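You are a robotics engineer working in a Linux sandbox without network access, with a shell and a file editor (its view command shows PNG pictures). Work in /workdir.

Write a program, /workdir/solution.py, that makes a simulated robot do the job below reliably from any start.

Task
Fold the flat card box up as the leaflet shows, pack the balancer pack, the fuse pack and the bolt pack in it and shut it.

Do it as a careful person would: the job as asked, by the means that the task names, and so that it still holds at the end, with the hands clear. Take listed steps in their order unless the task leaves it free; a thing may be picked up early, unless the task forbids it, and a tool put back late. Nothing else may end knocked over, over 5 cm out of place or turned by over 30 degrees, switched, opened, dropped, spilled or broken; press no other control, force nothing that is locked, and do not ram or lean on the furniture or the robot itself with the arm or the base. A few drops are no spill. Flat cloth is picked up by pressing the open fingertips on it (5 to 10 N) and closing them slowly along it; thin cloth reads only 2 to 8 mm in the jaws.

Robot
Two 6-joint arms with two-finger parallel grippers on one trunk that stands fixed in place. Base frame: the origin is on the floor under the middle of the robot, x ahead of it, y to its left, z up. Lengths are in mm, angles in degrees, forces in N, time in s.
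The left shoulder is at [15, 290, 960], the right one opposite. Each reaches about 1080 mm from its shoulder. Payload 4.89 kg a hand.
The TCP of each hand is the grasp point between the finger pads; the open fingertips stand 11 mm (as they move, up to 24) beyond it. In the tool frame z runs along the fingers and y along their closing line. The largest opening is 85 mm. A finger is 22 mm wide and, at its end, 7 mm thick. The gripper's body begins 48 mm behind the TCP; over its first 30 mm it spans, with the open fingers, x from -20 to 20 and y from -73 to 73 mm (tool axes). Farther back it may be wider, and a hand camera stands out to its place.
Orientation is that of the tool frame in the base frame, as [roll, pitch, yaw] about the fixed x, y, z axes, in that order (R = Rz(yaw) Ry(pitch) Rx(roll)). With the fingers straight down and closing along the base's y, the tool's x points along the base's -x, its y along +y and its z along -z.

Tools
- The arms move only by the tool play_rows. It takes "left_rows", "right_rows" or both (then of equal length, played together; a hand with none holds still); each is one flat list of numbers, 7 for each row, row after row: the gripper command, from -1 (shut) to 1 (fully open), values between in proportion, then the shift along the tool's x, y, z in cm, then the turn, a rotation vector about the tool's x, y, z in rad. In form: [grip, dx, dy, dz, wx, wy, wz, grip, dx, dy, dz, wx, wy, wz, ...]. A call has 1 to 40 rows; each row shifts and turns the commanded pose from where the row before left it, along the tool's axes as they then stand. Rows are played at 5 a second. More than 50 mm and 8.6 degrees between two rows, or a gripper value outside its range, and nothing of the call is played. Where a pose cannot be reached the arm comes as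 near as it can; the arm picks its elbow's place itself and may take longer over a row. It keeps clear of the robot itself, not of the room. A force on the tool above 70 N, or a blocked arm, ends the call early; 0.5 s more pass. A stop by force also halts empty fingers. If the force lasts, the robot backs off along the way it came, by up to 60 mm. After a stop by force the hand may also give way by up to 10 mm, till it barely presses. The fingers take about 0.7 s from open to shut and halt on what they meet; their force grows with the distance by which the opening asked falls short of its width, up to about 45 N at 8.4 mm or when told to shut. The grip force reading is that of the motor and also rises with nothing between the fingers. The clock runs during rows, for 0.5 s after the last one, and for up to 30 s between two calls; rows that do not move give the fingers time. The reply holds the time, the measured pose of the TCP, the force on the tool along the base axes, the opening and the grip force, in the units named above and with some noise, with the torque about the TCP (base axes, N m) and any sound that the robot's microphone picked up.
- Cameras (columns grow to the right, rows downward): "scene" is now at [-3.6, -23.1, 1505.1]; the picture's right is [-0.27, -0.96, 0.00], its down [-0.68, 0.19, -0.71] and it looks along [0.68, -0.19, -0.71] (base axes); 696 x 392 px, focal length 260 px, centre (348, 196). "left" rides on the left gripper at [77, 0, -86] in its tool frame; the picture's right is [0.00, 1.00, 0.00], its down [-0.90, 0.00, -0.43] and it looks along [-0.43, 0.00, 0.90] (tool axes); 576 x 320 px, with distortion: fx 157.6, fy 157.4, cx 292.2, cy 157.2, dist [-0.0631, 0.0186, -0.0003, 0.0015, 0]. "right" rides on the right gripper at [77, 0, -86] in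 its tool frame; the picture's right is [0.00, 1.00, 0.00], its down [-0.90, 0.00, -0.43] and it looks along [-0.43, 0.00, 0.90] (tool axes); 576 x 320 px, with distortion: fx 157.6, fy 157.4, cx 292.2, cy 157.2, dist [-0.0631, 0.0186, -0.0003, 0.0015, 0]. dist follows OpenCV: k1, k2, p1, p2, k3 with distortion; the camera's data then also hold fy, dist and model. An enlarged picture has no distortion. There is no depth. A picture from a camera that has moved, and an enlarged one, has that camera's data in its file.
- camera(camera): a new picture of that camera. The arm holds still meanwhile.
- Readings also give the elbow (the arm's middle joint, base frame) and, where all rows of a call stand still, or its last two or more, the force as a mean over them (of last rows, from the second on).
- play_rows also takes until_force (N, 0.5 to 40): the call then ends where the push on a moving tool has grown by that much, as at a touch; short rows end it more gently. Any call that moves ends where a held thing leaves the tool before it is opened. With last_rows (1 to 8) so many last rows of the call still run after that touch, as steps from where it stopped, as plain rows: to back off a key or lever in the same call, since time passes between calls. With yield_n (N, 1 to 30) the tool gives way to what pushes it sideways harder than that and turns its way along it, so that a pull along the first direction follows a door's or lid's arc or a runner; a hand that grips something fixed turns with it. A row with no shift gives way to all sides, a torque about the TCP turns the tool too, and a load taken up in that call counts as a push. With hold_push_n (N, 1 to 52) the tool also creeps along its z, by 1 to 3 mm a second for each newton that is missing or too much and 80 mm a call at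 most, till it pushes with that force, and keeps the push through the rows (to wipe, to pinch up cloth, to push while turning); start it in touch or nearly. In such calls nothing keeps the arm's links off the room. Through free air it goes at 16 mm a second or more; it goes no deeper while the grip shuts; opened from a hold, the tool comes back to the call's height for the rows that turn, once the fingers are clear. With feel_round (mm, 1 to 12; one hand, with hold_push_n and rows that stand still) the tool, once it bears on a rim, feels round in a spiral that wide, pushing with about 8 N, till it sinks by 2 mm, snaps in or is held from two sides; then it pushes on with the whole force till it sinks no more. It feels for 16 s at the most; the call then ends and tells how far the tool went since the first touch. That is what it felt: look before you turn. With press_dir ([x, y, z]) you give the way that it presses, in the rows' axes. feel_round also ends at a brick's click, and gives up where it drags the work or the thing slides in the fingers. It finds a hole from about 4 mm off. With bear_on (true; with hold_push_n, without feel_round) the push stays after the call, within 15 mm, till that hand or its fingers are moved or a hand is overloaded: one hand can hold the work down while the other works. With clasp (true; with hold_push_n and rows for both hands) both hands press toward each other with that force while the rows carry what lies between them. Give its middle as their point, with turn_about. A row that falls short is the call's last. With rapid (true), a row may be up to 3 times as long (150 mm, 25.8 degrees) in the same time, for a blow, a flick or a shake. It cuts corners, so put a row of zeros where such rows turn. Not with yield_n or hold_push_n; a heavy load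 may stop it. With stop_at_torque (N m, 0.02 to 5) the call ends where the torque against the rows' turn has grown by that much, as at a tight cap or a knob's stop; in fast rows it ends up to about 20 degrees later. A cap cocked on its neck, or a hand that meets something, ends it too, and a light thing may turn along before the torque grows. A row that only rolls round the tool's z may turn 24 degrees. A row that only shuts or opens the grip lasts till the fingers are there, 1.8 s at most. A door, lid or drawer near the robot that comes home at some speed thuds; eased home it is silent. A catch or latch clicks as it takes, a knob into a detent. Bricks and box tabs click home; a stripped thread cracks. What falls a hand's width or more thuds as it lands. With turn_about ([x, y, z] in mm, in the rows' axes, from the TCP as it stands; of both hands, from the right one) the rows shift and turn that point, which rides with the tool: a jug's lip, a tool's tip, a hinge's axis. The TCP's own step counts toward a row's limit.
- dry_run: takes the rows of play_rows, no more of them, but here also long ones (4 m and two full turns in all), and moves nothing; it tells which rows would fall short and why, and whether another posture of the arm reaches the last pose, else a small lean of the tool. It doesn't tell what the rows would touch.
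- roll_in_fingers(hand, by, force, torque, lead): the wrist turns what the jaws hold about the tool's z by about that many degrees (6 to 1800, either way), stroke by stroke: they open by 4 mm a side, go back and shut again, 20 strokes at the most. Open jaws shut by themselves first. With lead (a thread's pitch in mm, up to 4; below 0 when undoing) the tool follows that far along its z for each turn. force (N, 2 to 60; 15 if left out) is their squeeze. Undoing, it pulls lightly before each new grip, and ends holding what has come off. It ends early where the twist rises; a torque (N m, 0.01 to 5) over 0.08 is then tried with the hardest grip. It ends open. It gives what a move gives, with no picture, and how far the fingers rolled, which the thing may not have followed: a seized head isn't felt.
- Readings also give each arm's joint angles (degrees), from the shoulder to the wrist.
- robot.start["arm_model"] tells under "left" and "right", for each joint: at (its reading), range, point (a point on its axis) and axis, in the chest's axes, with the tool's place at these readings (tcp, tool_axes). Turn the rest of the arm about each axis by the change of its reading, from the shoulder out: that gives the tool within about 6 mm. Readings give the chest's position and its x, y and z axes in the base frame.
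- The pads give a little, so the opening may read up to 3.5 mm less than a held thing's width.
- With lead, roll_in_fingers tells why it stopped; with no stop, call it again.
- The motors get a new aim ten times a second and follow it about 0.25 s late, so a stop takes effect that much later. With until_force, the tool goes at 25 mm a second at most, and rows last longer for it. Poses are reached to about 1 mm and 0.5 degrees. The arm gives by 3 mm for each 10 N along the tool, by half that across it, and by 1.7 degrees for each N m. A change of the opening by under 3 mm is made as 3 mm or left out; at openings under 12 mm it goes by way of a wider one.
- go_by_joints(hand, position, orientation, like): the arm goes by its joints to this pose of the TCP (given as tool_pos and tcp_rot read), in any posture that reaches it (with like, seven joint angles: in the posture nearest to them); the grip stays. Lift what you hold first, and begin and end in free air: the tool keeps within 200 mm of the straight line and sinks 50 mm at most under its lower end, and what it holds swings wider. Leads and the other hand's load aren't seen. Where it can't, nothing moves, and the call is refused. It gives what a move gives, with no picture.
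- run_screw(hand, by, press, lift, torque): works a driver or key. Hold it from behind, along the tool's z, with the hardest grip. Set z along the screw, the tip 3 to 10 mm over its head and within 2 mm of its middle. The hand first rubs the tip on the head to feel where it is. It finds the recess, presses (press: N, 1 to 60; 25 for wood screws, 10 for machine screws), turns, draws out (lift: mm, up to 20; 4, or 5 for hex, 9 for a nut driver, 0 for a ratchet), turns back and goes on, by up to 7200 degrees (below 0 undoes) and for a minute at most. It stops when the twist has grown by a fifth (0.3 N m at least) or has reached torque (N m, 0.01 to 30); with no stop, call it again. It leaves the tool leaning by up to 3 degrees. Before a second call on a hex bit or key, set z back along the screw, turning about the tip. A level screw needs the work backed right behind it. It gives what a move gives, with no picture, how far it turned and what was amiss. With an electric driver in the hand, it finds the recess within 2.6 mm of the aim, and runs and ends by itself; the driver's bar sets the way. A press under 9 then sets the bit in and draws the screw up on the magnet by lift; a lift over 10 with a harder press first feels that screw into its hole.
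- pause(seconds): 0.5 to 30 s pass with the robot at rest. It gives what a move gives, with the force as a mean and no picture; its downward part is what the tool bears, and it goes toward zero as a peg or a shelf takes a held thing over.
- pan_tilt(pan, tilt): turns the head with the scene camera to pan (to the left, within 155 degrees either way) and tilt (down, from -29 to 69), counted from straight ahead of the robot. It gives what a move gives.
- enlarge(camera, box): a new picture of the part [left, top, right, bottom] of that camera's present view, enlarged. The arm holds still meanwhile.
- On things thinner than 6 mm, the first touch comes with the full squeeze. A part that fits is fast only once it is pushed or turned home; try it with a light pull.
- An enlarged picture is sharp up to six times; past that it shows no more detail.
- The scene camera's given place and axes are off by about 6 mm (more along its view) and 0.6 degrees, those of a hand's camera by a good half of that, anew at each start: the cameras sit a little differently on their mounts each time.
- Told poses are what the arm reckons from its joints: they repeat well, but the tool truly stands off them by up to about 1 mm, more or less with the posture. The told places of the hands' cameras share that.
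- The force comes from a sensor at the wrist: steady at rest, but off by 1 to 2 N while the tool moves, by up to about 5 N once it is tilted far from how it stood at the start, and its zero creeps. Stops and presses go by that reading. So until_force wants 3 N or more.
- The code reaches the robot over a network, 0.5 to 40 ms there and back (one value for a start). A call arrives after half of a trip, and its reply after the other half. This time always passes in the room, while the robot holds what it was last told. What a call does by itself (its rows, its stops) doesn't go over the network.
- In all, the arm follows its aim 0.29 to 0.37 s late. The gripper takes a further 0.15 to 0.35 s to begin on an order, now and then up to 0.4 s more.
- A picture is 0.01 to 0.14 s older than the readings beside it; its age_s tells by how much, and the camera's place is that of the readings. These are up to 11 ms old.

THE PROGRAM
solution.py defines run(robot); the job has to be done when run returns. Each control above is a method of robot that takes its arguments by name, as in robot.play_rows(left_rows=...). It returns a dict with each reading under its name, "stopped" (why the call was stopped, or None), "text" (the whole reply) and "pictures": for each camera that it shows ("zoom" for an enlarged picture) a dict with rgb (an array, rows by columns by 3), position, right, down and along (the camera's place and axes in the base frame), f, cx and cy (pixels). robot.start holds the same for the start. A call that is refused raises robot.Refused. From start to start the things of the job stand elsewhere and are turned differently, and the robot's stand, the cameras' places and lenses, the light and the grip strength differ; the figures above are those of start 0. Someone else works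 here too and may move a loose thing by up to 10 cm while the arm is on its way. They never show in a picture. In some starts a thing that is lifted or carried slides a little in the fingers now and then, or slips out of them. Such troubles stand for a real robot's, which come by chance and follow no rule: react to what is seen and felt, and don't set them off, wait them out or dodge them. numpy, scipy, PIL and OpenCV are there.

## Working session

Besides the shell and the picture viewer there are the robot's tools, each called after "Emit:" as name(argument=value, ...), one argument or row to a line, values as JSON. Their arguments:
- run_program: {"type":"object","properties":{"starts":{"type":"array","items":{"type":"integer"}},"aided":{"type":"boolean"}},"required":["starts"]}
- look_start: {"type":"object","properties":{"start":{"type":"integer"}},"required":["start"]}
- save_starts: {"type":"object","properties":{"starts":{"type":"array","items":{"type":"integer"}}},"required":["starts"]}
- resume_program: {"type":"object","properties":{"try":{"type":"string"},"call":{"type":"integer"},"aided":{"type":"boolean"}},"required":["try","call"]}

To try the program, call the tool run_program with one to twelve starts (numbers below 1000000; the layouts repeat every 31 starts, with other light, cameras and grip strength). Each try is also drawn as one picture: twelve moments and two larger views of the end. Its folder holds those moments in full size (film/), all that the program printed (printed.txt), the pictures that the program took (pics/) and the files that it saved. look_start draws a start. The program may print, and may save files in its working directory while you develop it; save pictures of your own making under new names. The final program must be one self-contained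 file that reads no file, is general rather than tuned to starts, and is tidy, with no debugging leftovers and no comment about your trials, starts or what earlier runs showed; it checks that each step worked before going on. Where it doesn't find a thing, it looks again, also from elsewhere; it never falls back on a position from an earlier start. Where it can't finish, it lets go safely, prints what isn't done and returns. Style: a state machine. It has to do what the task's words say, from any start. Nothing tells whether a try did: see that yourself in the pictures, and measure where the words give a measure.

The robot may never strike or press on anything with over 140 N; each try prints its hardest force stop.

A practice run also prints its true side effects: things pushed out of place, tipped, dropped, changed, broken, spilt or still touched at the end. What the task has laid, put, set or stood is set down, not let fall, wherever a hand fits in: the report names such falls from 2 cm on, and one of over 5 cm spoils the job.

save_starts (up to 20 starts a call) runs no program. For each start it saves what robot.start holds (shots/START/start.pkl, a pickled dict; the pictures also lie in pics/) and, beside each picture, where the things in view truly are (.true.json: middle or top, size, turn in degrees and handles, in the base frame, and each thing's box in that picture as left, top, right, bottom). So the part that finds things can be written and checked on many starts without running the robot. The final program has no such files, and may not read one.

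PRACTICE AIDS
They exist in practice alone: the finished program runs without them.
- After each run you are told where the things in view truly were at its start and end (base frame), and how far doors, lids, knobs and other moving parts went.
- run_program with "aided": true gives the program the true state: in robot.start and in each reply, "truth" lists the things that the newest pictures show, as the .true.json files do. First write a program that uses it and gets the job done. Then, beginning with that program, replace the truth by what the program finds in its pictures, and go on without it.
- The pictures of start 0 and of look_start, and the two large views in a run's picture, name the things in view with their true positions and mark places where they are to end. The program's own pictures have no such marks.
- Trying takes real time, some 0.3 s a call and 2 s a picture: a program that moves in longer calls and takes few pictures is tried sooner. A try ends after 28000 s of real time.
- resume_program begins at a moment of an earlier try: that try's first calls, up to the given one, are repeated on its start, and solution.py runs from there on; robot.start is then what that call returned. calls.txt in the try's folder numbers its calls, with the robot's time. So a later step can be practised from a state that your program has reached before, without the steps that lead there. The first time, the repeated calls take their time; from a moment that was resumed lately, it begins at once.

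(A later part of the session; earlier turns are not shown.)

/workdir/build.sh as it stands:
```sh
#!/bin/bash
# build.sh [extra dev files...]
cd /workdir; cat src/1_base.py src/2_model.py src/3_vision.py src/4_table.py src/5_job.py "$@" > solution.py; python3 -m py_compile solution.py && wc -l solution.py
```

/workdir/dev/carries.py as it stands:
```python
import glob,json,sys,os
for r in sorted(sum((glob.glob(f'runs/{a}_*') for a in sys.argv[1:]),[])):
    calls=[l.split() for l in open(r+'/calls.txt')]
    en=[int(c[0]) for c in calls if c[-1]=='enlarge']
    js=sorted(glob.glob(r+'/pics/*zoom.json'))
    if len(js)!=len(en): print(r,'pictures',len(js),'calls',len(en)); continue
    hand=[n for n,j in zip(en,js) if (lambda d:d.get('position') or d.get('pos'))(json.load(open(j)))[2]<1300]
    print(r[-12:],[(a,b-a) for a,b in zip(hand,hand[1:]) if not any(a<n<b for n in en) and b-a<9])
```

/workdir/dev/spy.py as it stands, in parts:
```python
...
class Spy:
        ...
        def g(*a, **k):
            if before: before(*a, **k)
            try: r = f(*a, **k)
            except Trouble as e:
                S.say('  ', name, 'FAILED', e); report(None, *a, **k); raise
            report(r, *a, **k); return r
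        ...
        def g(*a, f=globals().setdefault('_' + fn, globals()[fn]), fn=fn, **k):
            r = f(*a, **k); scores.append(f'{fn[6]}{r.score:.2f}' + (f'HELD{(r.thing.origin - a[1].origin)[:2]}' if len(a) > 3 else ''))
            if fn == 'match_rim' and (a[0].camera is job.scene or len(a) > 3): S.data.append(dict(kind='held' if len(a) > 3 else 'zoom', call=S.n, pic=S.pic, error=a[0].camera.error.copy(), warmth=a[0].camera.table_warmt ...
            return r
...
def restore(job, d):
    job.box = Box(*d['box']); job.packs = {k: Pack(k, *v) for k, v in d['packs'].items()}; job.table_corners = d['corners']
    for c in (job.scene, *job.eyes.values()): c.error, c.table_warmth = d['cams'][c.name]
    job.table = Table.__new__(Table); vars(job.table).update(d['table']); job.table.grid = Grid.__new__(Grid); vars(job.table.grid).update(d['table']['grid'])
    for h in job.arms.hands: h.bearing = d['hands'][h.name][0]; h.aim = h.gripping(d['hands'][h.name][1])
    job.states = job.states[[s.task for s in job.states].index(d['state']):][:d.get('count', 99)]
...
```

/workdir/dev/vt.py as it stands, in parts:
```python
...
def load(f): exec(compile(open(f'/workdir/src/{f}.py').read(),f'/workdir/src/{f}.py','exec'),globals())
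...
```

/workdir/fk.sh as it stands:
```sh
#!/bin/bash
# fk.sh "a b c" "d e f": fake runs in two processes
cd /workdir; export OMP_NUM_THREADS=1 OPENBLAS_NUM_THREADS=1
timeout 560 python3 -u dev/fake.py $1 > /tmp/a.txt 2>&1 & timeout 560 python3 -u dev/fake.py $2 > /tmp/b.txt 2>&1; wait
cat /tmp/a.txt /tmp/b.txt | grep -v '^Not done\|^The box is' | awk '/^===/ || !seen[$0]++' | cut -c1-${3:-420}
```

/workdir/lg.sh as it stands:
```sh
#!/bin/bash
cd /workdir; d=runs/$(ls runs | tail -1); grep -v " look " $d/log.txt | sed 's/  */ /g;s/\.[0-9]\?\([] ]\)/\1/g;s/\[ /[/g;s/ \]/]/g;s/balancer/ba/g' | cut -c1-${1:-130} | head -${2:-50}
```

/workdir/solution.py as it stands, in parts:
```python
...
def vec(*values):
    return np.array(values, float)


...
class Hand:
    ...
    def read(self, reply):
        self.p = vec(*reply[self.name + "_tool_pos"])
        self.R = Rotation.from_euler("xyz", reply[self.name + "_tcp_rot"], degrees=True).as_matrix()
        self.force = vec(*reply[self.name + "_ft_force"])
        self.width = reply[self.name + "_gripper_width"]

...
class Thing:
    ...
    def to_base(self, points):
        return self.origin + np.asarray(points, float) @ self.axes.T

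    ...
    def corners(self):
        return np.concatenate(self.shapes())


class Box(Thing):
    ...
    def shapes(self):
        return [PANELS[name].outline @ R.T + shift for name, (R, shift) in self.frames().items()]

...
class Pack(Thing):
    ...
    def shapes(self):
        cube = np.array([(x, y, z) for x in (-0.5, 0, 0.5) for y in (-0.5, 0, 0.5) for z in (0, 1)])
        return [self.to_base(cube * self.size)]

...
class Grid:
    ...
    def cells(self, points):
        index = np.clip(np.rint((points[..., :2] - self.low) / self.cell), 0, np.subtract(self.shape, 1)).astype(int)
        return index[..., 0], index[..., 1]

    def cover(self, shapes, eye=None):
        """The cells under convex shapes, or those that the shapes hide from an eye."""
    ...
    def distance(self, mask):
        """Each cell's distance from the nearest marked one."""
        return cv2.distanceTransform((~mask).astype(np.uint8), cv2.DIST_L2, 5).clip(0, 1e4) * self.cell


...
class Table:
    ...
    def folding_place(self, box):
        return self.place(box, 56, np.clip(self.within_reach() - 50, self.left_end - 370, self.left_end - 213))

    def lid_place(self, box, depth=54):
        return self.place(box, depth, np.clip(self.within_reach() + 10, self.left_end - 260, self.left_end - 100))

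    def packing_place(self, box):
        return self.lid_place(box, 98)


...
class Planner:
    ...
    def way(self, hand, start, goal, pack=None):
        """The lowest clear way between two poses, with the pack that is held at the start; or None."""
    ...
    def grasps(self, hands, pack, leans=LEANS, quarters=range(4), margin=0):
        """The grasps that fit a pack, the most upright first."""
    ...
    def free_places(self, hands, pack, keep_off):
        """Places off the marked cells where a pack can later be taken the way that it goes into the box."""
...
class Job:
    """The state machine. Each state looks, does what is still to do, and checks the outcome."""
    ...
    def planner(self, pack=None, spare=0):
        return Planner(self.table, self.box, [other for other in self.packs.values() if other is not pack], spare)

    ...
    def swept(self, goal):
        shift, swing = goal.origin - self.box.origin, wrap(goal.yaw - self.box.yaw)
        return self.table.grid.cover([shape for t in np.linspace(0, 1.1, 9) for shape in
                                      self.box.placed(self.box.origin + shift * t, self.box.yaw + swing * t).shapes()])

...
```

Emit:
run_program(
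  starts=[310000,412302,558005,620006,713008,806010,899013,930016,961018,992027],
)

```text
start 310000: the program ran to its end; ended at 722 s after 325 calls; force stops 0; side effects: none; picture: runs/071_start310000/film.png
truly, at the start (base frame, mm): flat card box middle [752.0, -297.0, 741.0], turned 147.0 degrees; balancer pack middle [889.0, -6.0, 749.0], turned 141.0 degrees; flat card box inside top [751.0, -299.0, 743.0], turned 147.0 degrees; fuse pack middle [934.0, -94.0, 748.0], turned -33.0 degrees; bolt pack middle [717.0, -8.0, 748.0], turned 142.0 degrees; flat card box right back ear middle [597.0, -315.0, 741.0], turned to 0.0 degrees (shut 90.0, open 0.0); flat card box right lid wing middle [550.0, -406.0, 741.0], turned to 0.0 degrees (shut 90.0, open 0.0); flat card box right side middle [652.0, -231.0, 741.0], turned to 0.0 degrees (shut 90.0, open 0.0); flat card box back wall middle [695.0, -382.0, 741.0], turned to -0.0 degrees (shut 90.0, open 0.0); flat card box lid middle [642.0, -463.0, 741.0], turned to -0.0 degrees (shut 90.0, open 0.0); flat card box right front ear middle [707.0, -148.0, 741.0], turned to -0.0 degrees (shut 90.0, open 0.0); flat card box lid flap middle [591.0, -539.0, 741.0], turned to 0.0 degrees (shut 90.0, open 0.0); flat card box front wall middle [808.0, -212.0, 741.0], turned to -0.0 degrees (shut 90.0, open 0.0); flat card box left lid wing middle [730.0, -525.0, 741.0], turned to 0.0 degrees (shut 90.0, open 0.0); flat card box left back ear middle [796.0, -446.0, 741.0], turned to 0.0 degrees (shut 90.0, open 0.0); flat card box wall top middle [825.0, -187.0, 741.0], turned to -0.0 degrees (shut 90.0, open 0.0)
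truly, at the end (base frame, mm): flat card box middle [667.0, -161.0, 741.0], turned 180.0 degrees; balancer pack middle [665.0, -159.0, 752.0], turned -90.0 degrees; flat card box inside top [667.0, -163.0, 743.0], turned 180.0 degrees; fuse pack middle [718.0, -163.0, 751.0], turned -90.0 degrees; bolt pack middle [614.0, -163.0, 751.0], turned -90.0 degrees; folded red t-shirt middle [790.0, 253.0, 771.0], turned -89.0 degrees; folded red t-shirt middle [794.0, 246.0, 750.0], turned -91.0 degrees; flat card box right back ear middle [604.0, -230.0, 769.0], turned to 92.9 degrees (shut 90.0, open 0.0)
truly, parts that move: flat card box right back ear turns from 90 (shut) to 0 (open) degrees: 0 at the start, -41.5 to 164.9 on the way, 92.9 at the end; flat card box right lid wing turns from 90 (shut) to 0 (open) degrees: 0 at the start, 0 to 154.3 on the way, 90.2 at the end; flat card box right side turns from 90 (shut) to 0 (open) degrees: 0 at the start, -0.6 to 151.4 on the way, 89.4 at the end; flat card box back wall turns from 90 (shut) to 0 (open) degrees: -0 at the start, -0.2 to 90.7 on the way, 88.1 at the end; flat card box lid turns from 90 (shut) to 0 (open) degrees: -0 at the start, -0.5 to 92.2 on the way, 92.2 at the end; flat card box right front ear turns from 90 (shut) to 0 (open) degrees: -0 at the start, -46.7 to 145.8 on the way, 89.6 at the end; flat card box lid flap turns from 90 (shut) to 0 (open) degrees: 0 at the start, 0 to 108.4 on the way, 87.7 at the end; flat card box front wall turns from 90 (shut) to 0 (open) degrees: -0 at the start, -0.3 to 90.5 on the way, 89.5 at the end
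The box is folded, packed and shut.

start 412302: the program ran to its end; ended at 714 s after 323 calls; force stops 0; side effects: none; picture: runs/071_start412302/film.png
truly, at the start (base frame, mm): flat card box middle [715.0, -257.0, 741.0], turned -159.0 degrees; balancer pack middle [639.0, 29.0, 749.0], turned -158.0 degrees; flat card box inside top [716.0, -259.0, 743.0], turned -159.0 degrees; fuse pack middle [761.0, 38.0, 748.0], turned 116.0 degrees; bolt pack middle [914.0, -130.0, 748.0], turned -67.0 degrees; flat card box right back ear middle [639.0, -393.0, 741.0], turned to 0.0 degrees (shut 90.0, open 0.0); flat card box right side middle [604.0, -299.0, 741.0], turned to -0.0 degrees (shut 90.0, open 0.0); flat card box back wall middle [751.0, -353.0, 741.0], turned to -0.0 degrees (shut 90.0, open 0.0); flat card box right lid wing middle [686.0, -484.0, 741.0], turned to 0.0 degrees (shut 90.0, open 0.0); flat card box right front ear middle [569.0, -206.0, 741.0], turned to -0.0 degrees (shut 90.0, open 0.0); flat card box lid middle [785.0, -443.0, 741.0], turned to -0.0 degrees (shut 90.0, open 0.0); flat card box front wall middle [679.0, -162.0, 741.0], turned to -0.0 degrees (shut 90.0, open 0.0); flat card box wall top middle [668.0, -133.0, 741.0], turned to -0.0 degrees (shut 90.0, open 0.0); flat card box inner wall middle [658.0, -105.0, 741.0], turned to -0.0 degrees (shut 90.0, open 0.0); flat card box left back ear middle [862.0, -309.0, 741.0], turned to 0.0 degrees (shut 90.0, open 0.0); flat card box left side middle [827.0, -215.0, 741.0], turned to -0.0 degrees (shut 90.0, open 0.0)
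truly, at the end (base frame, mm): flat card box middle [665.0, -161.0, 741.0], turned 180.0 degrees; balancer pack middle [667.0, -162.0, 752.0], turned 90.0 degrees; flat card box inside top [665.0, -162.0, 743.0], turned 180.0 degrees; fuse pack middle [718.0, -163.0, 751.0], turned -91.0 degrees; bolt pack middle [615.0, -162.0, 751.0], turned -90.0 degrees; folded red t-shirt middle [790.0, 253.0, 771.0], turned -89.0 degrees; folded red t-shirt middle [794.0, 246.0, 750.0], turned -91.0 degrees; flat card box right back ear middle [602.0, -229.0, 769.0], turned to 94.0 degrees (shut 90.0, open 0.0)
truly, parts that move: flat card box right back ear turns from 90 (shut) to 0 (open) degrees: 0 at the start, -42.6 to 166.1 on the way, 94 at the end; flat card box right side turns from 90 (shut) to 0 (open) degrees: -0 at the start, -0 to 152 on the way, 89.6 at the end; flat card box back wall turns from 90 (shut) to 0 (open) degrees: -0 at the start, -0.5 to 90.6 on the way, 88.2 at the end; flat card box right lid wing turns from 90 (shut) to 0 (open) degrees: 0 at the start, 0 to 154.2 on the way, 90.1 at the end; flat card box right front ear turns from 90 (shut) to 0 (open) degrees: -0 at the start, -48.8 to 143.4 on the way, 89.6 at the end; flat card box lid turns from 90 (shut) to 0 (open) degrees: -0 at the start, -0.5 to 92.2 on the way, 92.2 at the end; flat card box front wall turns from 90 (shut) to 0 (open) degrees: -0 at the start, -0.5 to 90.5 on the way, 89.5 at the end; flat card box wall top turns from 90 (shut) to 0 (open) degrees: -0 at the start, -0.5 to 83.6 on the way, 82.4 at the end
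The box is folded, packed and shut.

start 558005: the program ran to its end; ended at 758 s after 348 calls; force stops 0; side effects: none; picture: runs/071_start558005/film.png
truly, at the start (base frame, mm): flat card box middle [843.0, -273.0, 741.0], turned -175.0 degrees; balancer pack middle [902.0, -20.0, 749.0], turned -155.0 degrees; flat card box inside top [843.0, -275.0, 743.0], turned -175.0 degrees; fuse pack middle [754.0, 9.0, 748.0], turned 64.0 degrees; bolt pack middle [849.0, 62.0, 748.0], turned -157.0 degrees; flat card box right back ear middle [734.0, -384.0, 741.0], turned to 0.0 degrees (shut 90.0, open 0.0); flat card box right lid wing middle [755.0, -484.0, 741.0], turned to 0.0 degrees (shut 90.0, open 0.0); flat card box right side middle [724.0, -285.0, 741.0], turned to -0.0 degrees (shut 90.0, open 0.0); flat card box lid middle [862.0, -471.0, 741.0], turned to -0.0 degrees (shut 90.0, open 0.0); flat card box back wall middle [853.0, -375.0, 741.0], turned to -0.0 degrees (shut 90.0, open 0.0); flat card box lid flap middle [871.0, -562.0, 741.0], turned to 0.0 degrees (shut 90.0, open 0.0); flat card box right front ear middle [715.0, -185.0, 741.0], turned to -0.0 degrees (shut 90.0, open 0.0); folded red t-shirt middle [890.0, 253.0, 771.0], turned -89.0 degrees; folded red t-shirt middle [894.0, 246.0, 750.0], turned -91.0 degrees; flat card box left lid wing middle [969.0, -464.0, 741.0], turned to 0.0 degrees (shut 90.0, open 0.0); flat card box front wall middle [833.0, -172.0, 741.0], turned to -0.0 degrees (shut 90.0, open 0.0)
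truly, at the end (base frame, mm): flat card box middle [767.0, -159.0, 741.0], turned 179.0 degrees; balancer pack middle [767.0, -160.0, 752.0], turned -91.0 degrees; flat card box inside top [767.0, -161.0, 743.0], turned 179.0 degrees; fuse pack middle [715.0, -159.0, 751.0], turned -91.0 degrees; bolt pack middle [819.0, -161.0, 751.0], turned -91.0 degrees
truly, parts that move: flat card box right back ear turns from 90 (shut) to 0 (open) degrees: 0 at the start, -40.6 to 165.2 on the way, 93.2 at the end; flat card box right lid wing turns from 90 (shut) to 0 (open) degrees: 0 at the start, 0 to 160.4 on the way, 93.1 at the end; flat card box right side turns from 90 (shut) to 0 (open) degrees: -0 at the start, -0 to 150.4 on the way, 89.5 at the end; flat card box lid turns from 90 (shut) to 0 (open) degrees: -0 at the start, -0.5 to 92.1 on the way, 92.1 at the end; flat card box back wall turns from 90 (shut) to 0 (open) degrees: -0 at the start, -0.7 to 90.6 on the way, 88.1 at the end; flat card box lid flap turns from 90 (shut) to 0 (open) degrees: 0 at the start, 0 to 110.2 on the way, 87.7 at the end; flat card box right front ear turns from 90 (shut) to 0 (open) degrees: -0 at the start, -42.8 to 145.6 on the way, 89.6 at the end; flat card box left lid wing turns from 90 (shut) to 0 (open) degrees: 0 at the start, 0 to 158.6 on the way, 92.7 at the end
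The box is folded, packed and shut.

start 620006: the program ran to its end; ended at 825 s after 368 calls; force stops 0; side effects: none; picture: runs/071_start620006/film.png
truly, at the start (base frame, mm): flat card box middle [867.0, -354.0, 741.0], turned -175.0 degrees; balancer pack middle [724.0, -151.0, 749.0], turned 58.0 degrees; flat card box inside top [867.0, -355.0, 743.0], turned -175.0 degrees; fuse pack middle [964.0, -93.0, 748.0], turned 147.0 degrees; bolt pack middle [779.0, -11.0, 748.0], turned -172.0 degrees; folded red t-shirt middle [890.0, 203.0, 771.0], turned -89.0 degrees; folded red t-shirt middle [894.0, 196.0, 750.0], turned -91.0 degrees; flat card box right side middle [748.0, -365.0, 741.0], turned to -0.0 degrees (shut 90.0, open 0.0); flat card box right back ear middle [757.0, -464.0, 741.0], turned to 0.0 degrees (shut 90.0, open 0.0); flat card box right front ear middle [739.0, -265.0, 741.0], turned to -0.0 degrees (shut 90.0, open 0.0); flat card box right lid wing middle [778.0, -564.0, 741.0], turned to 0.0 degrees (shut 90.0, open 0.0); flat card box inner wall middle [852.0, -191.0, 741.0], turned to -0.0 degrees (shut 90.0, open 0.0); flat card box wall top middle [854.0, -221.0, 741.0], turned to -0.0 degrees (shut 90.0, open 0.0); flat card box back wall middle [876.0, -455.0, 741.0], turned to -0.0 degrees (shut 90.0, open 0.0)
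truly, at the end (base frame, mm): flat card box middle [771.0, -163.0, 741.0], turned 180.0 degrees; balancer pack middle [770.0, -166.0, 752.0], turned -90.0 degrees; flat card box inside top [771.0, -165.0, 743.0], turned 180.0 degrees; fuse pack middle [718.0, -164.0, 751.0], turned -90.0 degrees; bolt pack middle [823.0, -165.0, 751.0], turned 89.0 degrees
truly, parts that move: flat card box right side turns from 90 (shut) to 0 (open) degrees: -0 at the start, -0 to 150.4 on the way, 89.5 at the end; flat card box right back ear turns from 90 (shut) to 0 (open) degrees: 0 at the start, -39.5 to 163.2 on the way, 93.2 at the end; flat card box right front ear turns from 90 (shut) to 0 (open) degrees: -0 at the start, -42.8 to 146.2 on the way, 89.6 at the end; flat card box right lid wing turns from 90 (shut) to 0 (open) degrees: 0 at the start, 0 to 166 on the way, 96.9 at the end; flat card box inner wall turns from 90 (shut) to 0 (open) degrees: -0 at the start, -0 to 131.2 on the way, 96.6 at the end; flat card box wall top turns from 90 (shut) to 0 (open) degrees: -0 at the start, -0.4 to 84.1 on the way, 82.6 at the end; flat card box back wall turns from 90 (shut) to 0 (open) degrees: -0 at the start, -0.2 to 90.6 on the way, 88.1 at the end; flat card box lid turns from 90 (shut) to 0 (open) degrees: -0 at the start, -0.5 to 92.3 on the way, 92.3 at the end
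The box is folded, packed and shut.

start 713008: the program ran to its end; ended at 90 s after 45 calls; force stops 0; side effects: none; picture: runs/071_start713008/film.png
truly, at the start (base frame, mm): flat card box middle [874.0, -387.0, 741.0], turned 156.0 degrees; balancer pack middle [903.0, -93.0, 749.0], turned 82.0 degrees; flat card box inside top [873.0, -388.0, 743.0], turned 156.0 degrees; fuse pack middle [802.0, -168.0, 748.0], turned -167.0 degrees; bolt pack middle [797.0, -70.0, 748.0], turned 141.0 degrees; flat card box right back ear middle [724.0, -429.0, 741.0], turned to 0.0 degrees (shut 90.0, open 0.0); flat card box right lid wing middle [693.0, -526.0, 741.0], turned to 0.0 degrees (shut 90.0, open 0.0); flat card box right side middle [765.0, -338.0, 741.0], turned to -0.0 degrees (shut 90.0, open 0.0); flat card box back wall middle [832.0, -480.0, 741.0], turned to -0.0 degrees (shut 90.0, open 0.0); flat card box lid middle [792.0, -568.0, 741.0], turned to -0.0 degrees (shut 90.0, open 0.0); flat card box right front ear middle [806.0, -247.0, 741.0], turned to -0.0 degrees (shut 90.0, open 0.0); flat card box lid flap middle [755.0, -651.0, 741.0], turned to 0.0 degrees (shut 90.0, open 0.0); flat card box front wall middle [915.0, -294.0, 741.0], turned to -0.0 degrees (shut 90.0, open 0.0); folded red t-shirt middle [940.0, 153.0, 771.0], turned -89.0 degrees
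truly, at the end (base frame, mm): flat card box middle [874.0, -387.0, 742.0], turned 156.0 degrees; balancer pack middle [903.0, -93.0, 749.0], turned 82.0 degrees; flat card box inside top [873.0, -388.0, 743.0], turned 156.0 degrees; fuse pack middle [773.0, 92.0, 748.0], turned -136.0 degrees; bolt pack middle [797.0, -70.0, 748.0], turned 141.0 degrees; flat card box right lid wing middle [693.0, -526.0, 742.0], turned to 0.0 degrees (shut 90.0, open 0.0); flat card box right back ear middle [724.0, -429.0, 742.0], turned to -0.0 degrees (shut 90.0, open 0.0)
truly, parts that move: flat card box right back ear turns from 90 (shut) to 0 (open) degrees: 0 at the start, 0 to 0 on the way, -0 at the end; flat card box right lid wing turns from 90 (shut) to 0 (open) degrees: 0 at the start, 0 to 0 on the way, 0 at the end; flat card box right side turns from 90 (shut) to 0 (open) degrees: -0 at the start, -0 to -0 on the way, -0 at the end; flat card box back wall turns from 90 (shut) to 0 (open) degrees: -0 at the start, -0 to -0 on the way, -0 at the end; flat card box lid turns from 90 (shut) to 0 (open) degrees: -0 at the start, -0 to -0 on the way, 0 at the end; flat card box right front ear turns from 90 (shut) to 0 (open) degrees: -0 at the start, -0 to -0 on the way, 0 at the end; flat card box lid flap turns from 90 (shut) to 0 (open) degrees: 0 at the start, 0 to 0 on the way, -0 at the end; flat card box front wall turns from 90 (shut) to 0 (open) degrees: -0 at the start, -0 to -0 on the way, 0 at the end
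Could not lay the flat box along the table's edge: a pack lies in the way
Could not lay the flat box along the table's edge: a pack lies in the way
Could not lay the flat box along the table's edge: a pack lies in the way
Could not lay the flat box along the table's edge: a pack lies in the way
Not done: lay the flat box along the table's edge; check all cameras against the flat box; check that the box lies free and in its place; fold the sides up; fold the back ears in; fold the far front ear in; fold the near front ear in; crease the top of the front wall; raise the front wall; roll the front wall over and lock it; slide the tray along the edge; fold the lid's wings and flap; raise the back wall; pack the three packs; shut the lid

start 806010: the program ran to its end; ended at 798 s after 357 calls; force stops 0; side effects: none; picture: runs/071_start806010/film.png
truly, at the start (base frame, mm): flat card box middle [820.0, -282.0, 741.0], turned -171.0 degrees; balancer pack middle [944.0, 20.0, 749.0], turned 87.0 degrees; flat card box inside top [821.0, -284.0, 743.0], turned -171.0 degrees; fuse pack middle [838.0, 4.0, 748.0], turned 135.0 degrees; bolt pack middle [962.0, -80.0, 748.0], turned 29.0 degrees; flat card box right back ear middle [719.0, -400.0, 741.0], turned to 0.0 degrees (shut 90.0, open 0.0); flat card box right lid wing middle [746.0, -499.0, 741.0], turned to 0.0 degrees (shut 90.0, open 0.0); flat card box right side middle [703.0, -302.0, 741.0], turned to 0.0 degrees (shut 90.0, open 0.0); flat card box back wall middle [837.0, -383.0, 741.0], turned to -0.0 degrees (shut 90.0, open 0.0); flat card box lid middle [852.0, -478.0, 741.0], turned to -0.0 degrees (shut 90.0, open 0.0); flat card box lid flap middle [867.0, -569.0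, 741.0], turned to 0.0 degrees (shut 90.0, open 0.0); flat card box right front ear middle [687.0, -203.0, 741.0], turned to -0.0 degrees (shut 90.0, open 0.0); flat card box left lid wing middle [959.0, -464.0, 741.0], turned to 0.0 degrees (shut 90.0, open 0.0); flat card box left back ear middle [954.0, -362.0, 741.0], turned to 0.0 degrees (shut 90.0, open 0.0); flat card box front wall middle [804.0, -182.0, 741.0], turned to -0.0 degrees (shut 90.0, open 0.0)
truly, at the end (base frame, mm): flat card box middle [766.0, -163.0, 741.0], turned -180.0 degrees; balancer pack middle [768.0, -164.0, 752.0], turned -89.0 degrees; flat card box inside top [766.0, -164.0, 743.0], turned -180.0 degrees; fuse pack middle [715.0, -165.0, 751.0], turned -90.0 degrees; bolt pack middle [818.0, -164.0, 751.0], turned 90.0 degrees
truly, parts that move: flat card box right back ear turns from 90 (shut) to 0 (open) degrees: 0 at the start, -40.1 to 161.9 on the way, 92.9 at the end; flat card box right lid wing turns from 90 (shut) to 0 (open) degrees: 0 at the start, 0 to 167.1 on the way, 97.5 at the end; flat card box right side turns from 90 (shut) to 0 (open) degrees: 0 at the start, 0 to 150.6 on the way, 89.5 at the end; flat card box back wall turns from 90 (shut) to 0 (open) degrees: -0 at the start, -0.5 to 90.6 on the way, 88.1 at the end; flat card box lid turns from 90 (shut) to 0 (open) degrees: -0 at the start, -0.5 to 92.3 on the way, 92.3 at the end; flat card box lid flap turns from 90 (shut) to 0 (open) degrees: 0 at the start, 0 to 109.5 on the way, 87.5 at the end; flat card box right front ear turns from 90 (shut) to 0 (open) degrees: -0 at the start, -43.7 to 147.2 on the way, 89.6 at the end; flat card box left lid wing turns from 90 (shut) to 0 (open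) degrees: 0 at the start, 0 to 156.7 on the way, 91.6 at the end
The box is folded, packed and shut.

start 899013: the program ran to its end; ended at 829 s after 371 calls; force stops 0; side effects: none; picture: runs/071_start899013/film.png
truly, at the start (base frame, mm): flat card box middle [836.0, -356.0, 741.0], turned -168.0 degrees; balancer pack middle [965.0, -103.0, 749.0], turned 28.0 degrees; flat card box inside top [836.0, -357.0, 743.0], turned -168.0 degrees; fuse pack middle [857.0, -70.0, 748.0], turned -169.0 degrees; bolt pack middle [750.0, -41.0, 748.0], turned -113.0 degrees; flat card box right front ear middle [699.0, -282.0, 741.0], turned to -0.0 degrees (shut 90.0, open 0.0); flat card box right side middle [719.0, -380.0, 741.0], turned to -0.0 degrees (shut 90.0, open 0.0); flat card box right back ear middle [740.0, -478.0, 741.0], turned to 0.0 degrees (shut 90.0, open 0.0); flat card box front wall middle [815.0, -256.0, 741.0], turned to -0.0 degrees (shut 90.0, open 0.0); flat card box wall top middle [809.0, -226.0, 741.0], turned to -0.0 degrees (shut 90.0, open 0.0); flat card box inner wall middle [802.0, -196.0, 741.0], turned to -0.0 degrees (shut 90.0, open 0.0); folded red t-shirt middle [890.0, 153.0, 771.0], turned -89.0 degrees; flat card box right lid wing middle [772.0, -575.0, 741.0], turned to 0.0 degrees (shut 90.0, open 0.0); flat card box back wall middle [857.0, -455.0, 741.0], turned to -0.0 degrees (shut 90.0, open 0.0); folded red t-shirt middle [894.0, 146.0, 750.0], turned -91.0 degrees
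truly, at the end (base frame, mm): flat card box middle [766.0, -168.0, 741.0], turned 180.0 degrees; balancer pack middle [767.0, -171.0, 752.0], turned -90.0 degrees; flat card box inside top [766.0, -170.0, 743.0], turned 180.0 degrees; fuse pack middle [714.0, -170.0, 751.0], turned -90.0 degrees; bolt pack middle [819.0, -171.0, 751.0], turned 90.0 degrees
truly, parts that move: flat card box right front ear turns from 90 (shut) to 0 (open) degrees: -0 at the start, -43.2 to 144.4 on the way, 89.6 at the end; flat card box right side turns from 90 (shut) to 0 (open) degrees: -0 at the start, -0 to 150.5 on the way, 89.4 at the end; flat card box right back ear turns from 90 (shut) to 0 (open) degrees: 0 at the start, -39.6 to 164.4 on the way, 92.8 at the end; flat card box front wall turns from 90 (shut) to 0 (open) degrees: -0 at the start, -0.2 to 90.6 on the way, 89.5 at the end; flat card box wall top turns from 90 (shut) to 0 (open) degrees: -0 at the start, -0.6 to 84.3 on the way, 82.9 at the end; flat card box inner wall turns from 90 (shut) to 0 (open) degrees: -0 at the start, -0 to 131.2 on the way, 96.3 at the end; flat card box right lid wing turns from 90 (shut) to 0 (open) degrees: 0 at the start, 0 to 162.8 on the way, 94.9 at the end; flat card box back wall turns from 90 (shut) to 0 (open) degrees: -0 at the start, -0.5 to 90.6 on the way, 88 at the end
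The box is folded, packed and shut.

start 930016: the program ran to its end; ended at 836 s after 368 calls; force stops 0; side effects: none; picture: runs/071_start930016/film.png
truly, at the start (base frame, mm): flat card box middle [785.0, -260.0, 741.0], turned 156.0 degrees; balancer pack middle [1008.0, -123.0, 749.0], turned -15.0 degrees; flat card box inside top [784.0, -261.0, 743.0], turned 156.0 degrees; fuse pack middle [833.0, 5.0, 748.0], turned 74.0 degrees; bolt pack middle [679.0, 47.0, 748.0], turned -28.0 degrees; flat card box right back ear middle [635.0, -302.0, 741.0], turned to 0.0 degrees (shut 90.0, open 0.0); flat card box right lid wing middle [604.0, -400.0, 741.0], turned to 0.0 degrees (shut 90.0, open 0.0); flat card box right side middle [676.0, -211.0, 741.0], turned to -0.0 degrees (shut 90.0, open 0.0); folded red t-shirt middle [840.0, 253.0, 771.0], turned -89.0 degrees; flat card box back wall middle [743.0, -353.0, 741.0], turned to -0.0 degrees (shut 90.0, open 0.0); flat card box lid middle [704.0, -441.0, 741.0], turned to -0.0 degrees (shut 90.0, open 0.0); folded red t-shirt middle [844.0, 246.0, 750.0], turned -91.0 degrees; flat card box lid flap middle [666.0, -524.0, 741.0], turned to 0.0 degrees (shut 90.0, open 0.0); flat card box right front ear middle [717.0, -120.0, 741.0], turned to -0.0 degrees (shut 90.0, open 0.0); flat card box left lid wing middle [801.0, -488.0, 741.0], turned to 0.0 degrees (shut 90.0, open 0.0); flat card box front wall middle [826.0, -167.0, 741.0], turned to -0.0 degrees (shut 90.0, open 0.0)
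truly, at the end (base frame, mm): flat card box middle [718.0, -166.0, 741.0], turned 179.0 degrees; flat card box inside top [718.0, -167.0, 743.0], turned 179.0 degrees; fuse pack middle [667.0, -166.0, 751.0], turned -91.0 degrees; bolt pack middle [772.0, -168.0, 751.0], turned -91.0 degrees; folded red t-shirt middle [840.0, 253.0, 771.0], turned -89.0 degrees; folded red t-shirt middle [844.0, 246.0, 750.0], turned -91.0 degrees
truly, parts that move: flat card box right back ear turns from 90 (shut) to 0 (open) degrees: 0 at the start, -40.8 to 166 on the way, 94.1 at the end; flat card box right lid wing turns from 90 (shut) to 0 (open) degrees: 0 at the start, 0 to 166.2 on the way, 97.1 at the end; flat card box right side turns from 90 (shut) to 0 (open) degrees: -0 at the start, -0 to 151.2 on the way, 89.6 at the end; flat card box back wall turns from 90 (shut) to 0 (open) degrees: -0 at the start, -0.4 to 90.7 on the way, 88.2 at the end; flat card box lid turns from 90 (shut) to 0 (open) degrees: -0 at the start, -0.4 to 92.9 on the way, 92.9 at the end; flat card box lid flap turns from 90 (shut) to 0 (open) degrees: 0 at the start, 0 to 107.5 on the way, 87 at the end; flat card box right front ear turns from 90 (shut) to 0 (open) degrees: -0 at the start, -45.8 to 144.4 on the way, 89.6 at the end; flat card box left lid wing turns from 90 (shut) to 0 (open) degrees: 0 at the start, 0 to 156.7 on the way, 91.6 at the end
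The box is folded, packed and shut.

start 961018: the program ran to its end; ended at 778 s after 335 calls; force stops 0; side effects: none; picture: runs/071_start961018/film.png
truly, at the start (base frame, mm): flat card box middle [834.0, -310.0, 741.0], turned 173.0 degrees; balancer pack middle [974.0, -29.0, 749.0], turned -45.0 degrees; flat card box inside top [834.0, -312.0, 743.0], turned 173.0 degrees; fuse pack middle [819.0, 57.0, 748.0], turned 113.0 degrees; bolt pack middle [737.0, 27.0, 748.0], turned 65.0 degrees; flat card box right back ear middle [704.0, -396.0, 741.0], turned to 0.0 degrees (shut 90.0, open 0.0); flat card box right side middle [716.0, -296.0, 741.0], turned to -0.0 degrees (shut 90.0, open 0.0); flat card box right lid wing middle [703.0, -498.0, 741.0], turned to 0.0 degrees (shut 90.0, open 0.0); flat card box back wall middle [822.0, -412.0, 741.0], turned to -0.0 degrees (shut 90.0, open 0.0); folded red t-shirt middle [840.0, 253.0, 771.0], turned -89.0 degrees; flat card box lid middle [810.0, -507.0, 741.0], turned to -0.0 degrees (shut 90.0, open 0.0); flat card box right front ear middle [728.0, -197.0, 741.0], turned to -0.0 degrees (shut 90.0, open 0.0); folded red t-shirt middle [844.0, 246.0, 750.0], turned -91.0 degrees; flat card box front wall middle [846.0, -209.0, 741.0], turned to -0.0 degrees (shut 90.0, open 0.0); flat card box lid flap middle [800.0, -599.0, 741.0], turned to 0.0 degrees (shut 90.0, open 0.0); flat card box left back ear middle [940.0, -424.0, 741.0], turned to 0.0 degrees (shut 90.0, open 0.0)
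truly, at the end (base frame, mm): flat card box middle [716.0, -162.0, 741.0], turned 179.0 degrees; balancer pack middle [718.0, -164.0, 752.0], turned 89.0 degrees; flat card box inside top [716.0, -164.0, 743.0], turned 179.0 degrees; fuse pack middle [665.0, -162.0, 751.0], turned -91.0 degrees; bolt pack middle [768.0, -166.0, 751.0], turned 89.0 degrees; folded red t-shirt middle [840.0, 253.0, 771.0], turned -89.0 degrees; folded red t-shirt middle [844.0, 246.0, 750.0], turned -91.0 degrees
truly, parts that move: flat card box right back ear turns from 90 (shut) to 0 (open) degrees: 0 at the start, -41 to 164 on the way, 93.1 at the end; flat card box right side turns from 90 (shut) to 0 (open) degrees: -0 at the start, -0 to 151 on the way, 89.5 at the end; flat card box right lid wing turns from 90 (shut) to 0 (open) degrees: 0 at the start, 0 to 169.3 on the way, 98.9 at the end; flat card box back wall turns from 90 (shut) to 0 (open) degrees: -0 at the start, -0.1 to 90.7 on the way, 88.1 at the end; flat card box lid turns from 90 (shut) to 0 (open) degrees: -0 at the start, -0.4 to 92.6 on the way, 92.6 at the end; flat card box right front ear turns from 90 (shut) to 0 (open) degrees: -0 at the start, -45 to 146.5 on the way, 89.6 at the end; flat card box front wall turns from 90 (shut) to 0 (open) degrees: -0 at the start, -0.6 to 90.5 on the way, 89.5 at the end; flat card box lid flap turns from 90 (shut) to 0 (open) degrees: 0 at the start, 0 to 107.9 on the way, 87.3 at the end
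The box is folded, packed and shut.

start 992027: the program ran to its end; ended at 767 s after 339 calls; force stops 0; side effects: none; picture: runs/071_start992027/film.png
truly, at the start (base frame, mm): flat card box middle [707.0, -243.0, 741.0], turned 149.0 degrees; balancer pack middle [821.0, -17.0, 749.0], turned -29.0 degrees; flat card box inside top [706.0, -244.0, 743.0], turned 149.0 degrees; fuse pack middle [648.0, 8.0, 748.0], turned 71.0 degrees; bolt pack middle [982.0, -2.0, 748.0], turned 30.0 degrees; flat card box back wall middle [655.0, -330.0, 741.0], turned to -0.0 degrees (shut 90.0, open 0.0); flat card box lid middle [605.0, -413.0, 741.0], turned to -0.0 degrees (shut 90.0, open 0.0); flat card box left lid wing middle [696.0, -471.0, 741.0], turned to 0.0 degrees (shut 90.0, open 0.0); flat card box left back ear middle [758.0, -390.0, 741.0], turned to 0.0 degrees (shut 90.0, open 0.0); flat card box lid flap middle [558.0, -491.0, 741.0], turned to 0.0 degrees (shut 90.0, open 0.0); flat card box right lid wing middle [511.0, -360.0, 741.0], turned to 0.0 degrees (shut 90.0, open 0.0); flat card box left side middle [809.0, -304.0, 741.0], turned to -0.0 degrees (shut 90.0, open 0.0); flat card box right back ear middle [554.0, -267.0, 741.0], turned to 0.0 degrees (shut 90.0, open 0.0); flat card box right side middle [605.0, -181.0, 741.0], turned to -0.0 degrees (shut 90.0, open 0.0); flat card box front wall middle [760.0, -156.0, 741.0], turned to -0.0 degrees (shut 90.0, open 0.0); flat card box left front ear middle [861.0, -219.0, 741.0], turned to -0.0 degrees (shut 90.0, open 0.0)
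truly, at the end (base frame, mm): flat card box middle [665.0, -163.0, 741.0], turned 179.0 degrees; balancer pack middle [666.0, -165.0, 752.0], turned 90.0 degrees; flat card box inside top [665.0, -165.0, 743.0], turned 179.0 degrees; fuse pack middle [717.0, -164.0, 751.0], turned -90.0 degrees; bolt pack middle [612.0, -163.0, 751.0], turned -91.0 degrees; folded red t-shirt middle [790.0, 253.0, 771.0], turned -89.0 degrees; folded red t-shirt middle [794.0, 246.0, 750.0], turned -91.0 degrees; flat card box right back ear middle [602.0, -231.0, 769.0], turned to 93.3 degrees (shut 90.0, open 0.0)
truly, parts that move: flat card box back wall turns from 90 (shut) to 0 (open) degrees: -0 at the start, -0.5 to 90.6 on the way, 88.2 at the end; flat card box lid turns from 90 (shut) to 0 (open) degrees: -0 at the start, -0.4 to 92.4 on the way, 92.4 at the end; flat card box left lid wing turns from 90 (shut) to 0 (open) degrees: 0 at the start, 0 to 158.7 on the way, 92.8 at the end; flat card box left back ear turns from 90 (shut) to 0 (open) degrees: 0 at the start, -47.4 to 165 on the way, 93.3 at the end; flat card box lid flap turns from 90 (shut) to 0 (open) degrees: 0 at the start, 0 to 108.1 on the way, 87.4 at the end; flat card box right lid wing turns from 90 (shut) to 0 (open) degrees: 0 at the start, 0 to 154.9 on the way, 90.5 at the end; flat card box left side turns from 90 (shut) to 0 (open) degrees: -0 at the start, -0 to 153.2 on the way, 89.5 at the end; flat card box right back ear turns from 90 (shut) to 0 (open) degrees: 0 at the start, -41.9 to 164.5 on the way, 93.3 at the end
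The box is folded, packed and shut.
```

```bash
cd /workdir
python3 dev/carries.py 071 | sed 's/(12, 3), //'; cat fks.sh; export OMP_NUM_THREADS=1; ./fks.sh "8 13" "6 5" | cut -c1-250; cp final_v1.py solution.py; ls runs/071_start713008/pics | tr '\n' ' '
```

```text
_start310000 [(40, 3), (43, 5), (48, 3)]
_start412302 [(38, 3), (41, 5), (46, 3)]
_start558005 [(63, 3), (66, 5), (71, 3)]
_start620006 [(83, 3), (86, 5), (91, 3)]
_start713008 [(12, 3)]
_start806010 [(48, 3), (51, 5), (56, 3), (70, 2), (72, 1)]
_start899013 [(41, 6), (60, 3), (63, 5), (68, 3)]
_start930016 [(26, 6), (38, 2), (40, 1), (47, 4), (84, 3), (87, 5), (92, 3)]
_start961018 [(48, 3), (51, 5), (56, 3)]
_start992027 [(53, 3), (56, 5), (61, 3)]
#!/bin/bash
cd /workdir; ./fk.sh "$1" "$2" 200 >/dev/null; cat /tmp/a.txt /tmp/b.txt | grep "^===\|cpu\|^Could\|Error" | uniq | paste -sd' ' | sed 's/=== start/\n/g;s/  */ /g' | cut -c1-190
cat /tmp/a.txt /tmp/b.txt | grep "^   [a-z_/]* : \|NOWAY" | grep -v "box [0-4]$\|edge [0-5]$\|wall [0-6]$\|too near 4[34]\|stretch 81[01]$" | sort | uniq | cut -c1-140

 8 (710, 0) 751 s, cpu 65 s; fu:r0 bo:r25 ba:r8 ba:l8 fu:l0 bo:r-25 bo:r15 
 13 (660, 0) 705 s, cpu 34 s; fu:r0 bo:r0 ba:r15 ba:r0 fu:l8 bo:r0 
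 6 (660, 50) 707 s, cpu 29 s; ba:l0 bo:l0 fu:r15 ba:r0 fu:l8 bo:r0 
 5 (660, 100) 689 s, cpu 29 s; ba:r8 fu:l0 ba:l0 fu:l0 bo:l15
   lay_out/slide : left stretch 812
000_left.json 000_left.png 000_right.json 000_right.png 000_scene.json 000_scene.png 003_scene.json 003_scene.png 004_zoom.json 004_zoom.png 005_zoom.json 005_zoom.png 006_zoom.json 006_zoom.png 007_zoom.json 007_zoom.png 013_zoom.json 013_zoom.png 017_zoom.json 017_zoom.png 021_zoom.json 021_zoom.png 022_zoom.json 022_zoom.png 023_zoom.json 023_zoom.png 024_zoom.json 024_zoom.png 025_zoom.json 025_zoom.png 026_zoom.json 026_zoom.png 030_zoom.json 030_zoom.png 042_zoom.json 042_zoom.png 046_zoom.json 046_zoom.png 049_zoom.json 049_zoom.png 052_zoom.json 052_zoom.png 055_zoom.json 055_zoom.png 
```

Emit:
save_starts(
  starts=[20,21,22,23,24,25,26,27,28,29,30,713008],
)

```text
shots/20: start.pkl, pics/000_scene.true.json, pics/000_right.true.json, pics/000_left.true.json
shots/21: start.pkl, pics/000_scene.true.json, pics/000_right.true.json, pics/000_left.true.json
shots/22: start.pkl, pics/000_scene.true.json, pics/000_right.true.json, pics/000_left.true.json
shots/23: start.pkl, pics/000_scene.true.json, pics/000_right.true.json, pics/000_left.true.json
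shots/24: start.pkl, pics/000_scene.true.json, pics/000_right.true.json, pics/000_left.true.json
shots/25: start.pkl, pics/000_scene.true.json, pics/000_right.true.json, pics/000_left.true.json
shots/26: start.pkl, pics/000_scene.true.json, pics/000_right.true.json, pics/000_left.true.json
shots/27: start.pkl, pics/000_scene.true.json, pics/000_right.true.json, pics/000_left.true.json
shots/28: start.pkl, pics/000_scene.true.json, pics/000_right.true.json, pics/000_left.true.json
shots/29: start.pkl, pics/000_scene.true.json, pics/000_right.true.json, pics/000_left.true.json
shots/30: start.pkl, pics/000_scene.true.json, pics/000_right.true.json, pics/000_left.true.json
shots/713008: start.pkl, pics/000_scene.true.json, pics/000_right.true.json, pics/000_left.true.json
```

```bash
cd /workdir && ./build.sh dev/spy.py
```

```text
1895 solution.py
```

Emit:
run_program(
  starts=[713008],
  aided=true,
)

```text
start 713008: the program ran to its end; ended at 119 s after 65 calls; force stops 0; side effects: none; picture: runs/073_start713008/film.png
truly, at the start (base frame, mm): flat card box middle [874.0, -387.0, 741.0], turned 156.0 degrees; balancer pack middle [903.0, -93.0, 749.0], turned 82.0 degrees; flat card box inside top [873.0, -388.0, 743.0], turned 156.0 degrees; fuse pack middle [802.0, -168.0, 748.0], turned -167.0 degrees; bolt pack middle [797.0, -70.0, 748.0], turned 141.0 degrees; flat card box right back ear middle [724.0, -429.0, 741.0], turned to 0.0 degrees (shut 90.0, open 0.0); flat card box right lid wing middle [693.0, -526.0, 741.0], turned to 0.0 degrees (shut 90.0, open 0.0); flat card box right side middle [765.0, -338.0, 741.0], turned to -0.0 degrees (shut 90.0, open 0.0); flat card box back wall middle [832.0, -480.0,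 741.0], turned to -0.0 degrees (shut 90.0, open 0.0); flat card box lid middle [792.0, -568.0, 741.0], turned to -0.0 degrees (shut 90.0, open 0.0); flat card box right front ear middle [806.0, -247.0, 741.0], turned to -0.0 degrees (shut 90.0, open 0.0); flat card box lid flap middle [755.0, -651.0, 741.0], turned to 0.0 degrees (shut 90.0, open 0.0); flat card box front wall middle [915.0, -294.0, 741.0], turned to -0.0 degrees (shut 90.0, open 0.0); folded red t-shirt middle [940.0, 153.0, 771.0], turned -89.0 degrees
truly, at the end (base frame, mm): flat card box middle [874.0, -387.0, 742.0], turned 156.0 degrees; balancer pack middle [903.0, -93.0, 749.0], turned 82.0 degrees; flat card box inside top [873.0, -388.0, 743.0], turned 156.0 degrees; fuse pack middle [773.0, 92.0, 748.0], turned -138.0 degrees; bolt pack middle [993.0, -68.0, 748.0], turned 141.0 degrees; flat card box right lid wing middle [693.0, -526.0, 742.0], turned to 0.0 degrees (shut 90.0, open 0.0); flat card box right back ear middle [724.0, -429.0, 742.0], turned to -0.0 degrees (shut 90.0, open 0.0)
truly, parts that move: flat card box right back ear turns from 90 (shut) to 0 (open) degrees: 0 at the start, 0 to 0 on the way, -0 at the end; flat card box right lid wing turns from 90 (shut) to 0 (open) degrees: 0 at the start, 0 to 0 on the way, 0 at the end; flat card box right side turns from 90 (shut) to 0 (open) degrees: -0 at the start, -0 to -0 on the way, -0 at the end; flat card box back wall turns from 90 (shut) to 0 (open) degrees: -0 at the start, -0 to -0 on the way, -0 at the end; flat card box lid turns from 90 (shut) to 0 (open) degrees: -0 at the start, -0 to -0 on the way, 0 at the end; flat card box right front ear turns from 90 (shut) to 0 (open) degrees: -0 at the start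, -0 to -0 on the way, -0 at the end; flat card box lid flap turns from 90 (shut) to 0 (open) degrees: 0 at the start, 0 to 0 on the way, -0 at the end; flat card box front wall turns from 90 (shut) to 0 (open) degrees: -0 at the start, -0 to -0 on the way, 0 at the end
Could not lay the flat box along the table's edge: a pack lies in the way
Could not lay the flat box along the table's edge: a pack lies in the way
Could not lay the flat box along the table's edge: a pack lies in the way
Could not lay the flat box along the table's edge: a pack lies in the way
Not done: lay the flat box along the table's edge; check all cameras against the flat box; check that the box lies free and in its place; fold the sides up; fold the back ears in; fold the far front ear in; fold the near front ear in; crease the top of the front wall; raise the front wall; roll the front wall over and lock it; slide the tray along the edge; fold the lid's wings and flap; raise the back wall; pack the three packs; shut the lid
```

```bash
cd /workdir && cp final_v1.py solution.py; ./lg.sh 170 30 | grep -v "^$" | tail -16; cat > dev/map.py <<'EOF'
exec(open('/workdir/dev/vt.py').read()); load('4_table'); load('5_job'); exec(open('/workdir/dev/spy.py').read())
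class R: start=pickle.load(open('/workdir/shots/0/start.pkl','rb'))
D=pickle.load(open(f'/workdir/runs/{sys.argv[1]}/data.pkl','rb')); d=[x for x in D if x['kind']=='state' and x['state'].startswith('lay the')][int(sys.argv[2])]
job=Job(R); restore(job,d); T=job.table; g=T.grid; self=job
goal=T.folding_place(job.box); edges=[[(0, -193, 0), (0, -200, 0)], [(-146, -115, 0), (-146, 115, 0)]]
tray = np.concatenate([goal.shapes()[0], T.packing_place(self.box).shapes()[0]])
edges = [*map(goal.to_base, edges), T.lid_place(self.box).to_base([(-134, 186, 0), (-134, 243, 0)])]
gap = np.minimum(g.distance(self.swept(goal) | g.cover([tray])) - 16, g.distance(g.cover(edges)) - 40)
im=np.zeros((*g.shape,3),np.uint8); im[T.free]=(0,110,0); im[T.heights>0]=(0,0,200); im[gap<10]+=np.uint8((90,0,0)); im[g.cover(job.box.shapes())]=(60,130,190); im[g.cover(goal.shapes())]//=2
for p in job.packs.values(): im[g.cover(p.shapes())]=255
im[:,g.cells(vec(0,T.left_end,0))[1]]=200
cv2.imwrite('/workdir/v/map.png',cv2.resize(im[60:200,60:-40][::-1,::-1],None,fx=3,fy=3,interpolation=0))
print(T.front,T.left_end,goal.origin,T.packing_place(job.box).origin)
for p in job.packs.values():
    pl=job.planner(p,3); H=job.arms.hands
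    print(p.name,p.origin.round(),'gap',gap[g.cells(p.corners())].min(),[(x.hand.name[0],*x[1:]) for x in islice(pl.grasps(H,p),6)],len(pl.free_places(H,p,gap<10)))
EOF
python3 dev/map.py 072_start713008 -1
```

```text
26 spot right fuse [831 -161 740] 12 err [-0 0 0] -0 c0.92 r0.99 r0.71 r0.76 r0.68 c0.79
28 spot right fuse [832 -162 740] 12 err [0 -0 0] -1 r1.00
31 carry fuse [832 -162 740] 12 err [0 -0 0] -1 right (2, 0, 24) -> [773 92 740] 42
34 spot right fuse [832 -161 740] 12 err [0 1 0] -1 r1.00
43 spot right fuse [773 92 740] 42 err [0 0 1] 0 r0.98
46 carry bolt [798 -70 740] 142 err [1 -0 0] 1 right (1, 25, 24) -> [993 -67 740] 142
49 spot right bolt [797 -69 740] 142 err [0 0 0] 1 r0.95
58 spot right bolt [992 -68 740] 142 err [-0 -0 1] 1 r0.98
61 TROUBLE a pack lies in the way @ 
62 == lay the flat box along the table's edge t=117
63 TROUBLE a pack lies in the way @ 
63 == lay the flat box along the table's edge t=117
64 TROUBLE a pack lies in the way @ 
64 == lay the flat box along the table's edge t=117
65 TROUBLE a pack lies in the way @ 
65 == end t=117 cpu=18Traceback (most recent call last):
  File "/workdir/dev/map.py", line 3, in <module>
    D=pickle.load(open(f'/workdir/runs/{sys.argv[1]}/data.pkl','rb')); d=[x for x in D if x['kind']=='state' and x['state'].startswith('lay the')][int(sys.argv[2])]
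                  ~~~~^^^^^^^^^^^^^^^^^^^^^^^^^^^^^^^^^^^^^^^^^^^^^^
FileNotFoundError: [Errno 2] No such file or directory: '/workdir/runs/072_start713008/data.pkl'
```

View /workdir/v/map.png

```text
The path /workdir/v/map.png does not exist. Please provide a valid path.
```

```bash
cd /workdir && ls -d runs/07[2-9]*; python3 dev/map.py 073_start713008 -1
```

```text
runs/073_start713008
719.5362947306003 -7.68219444937381 [ 775.5 -220.7  740.7] [ 817.5 -110.6  740.7]
balancer [903. -94. 740.] gap -40.0 [('r', 1, 0, 24), ('r', 2, 0, 24), ('r', 0, 0, 24), ('r', 3, 0, 24), ('r', 1, 8, 24), ('r', 2, 8, 24)] 0
fuse [774.  92. 741.] gap 42.362793 [('l', 2, 0, 24), ('l', 0, 0, 24), ('r', 2, 0, 24), ('r', 0, 0, 24), ('l', 2, 8, 24), ('l', 1, 8, 9)] 60
bolt [993. -68. 741.] gap 13.587593 [('r', 1, 25, 24), ('r', 3, -25, 24), ('r', 1, 34, 24), ('r', 3, -35, 24), ('l', 2, -45, 24), ('r', 3, -45, 24)] 2
```

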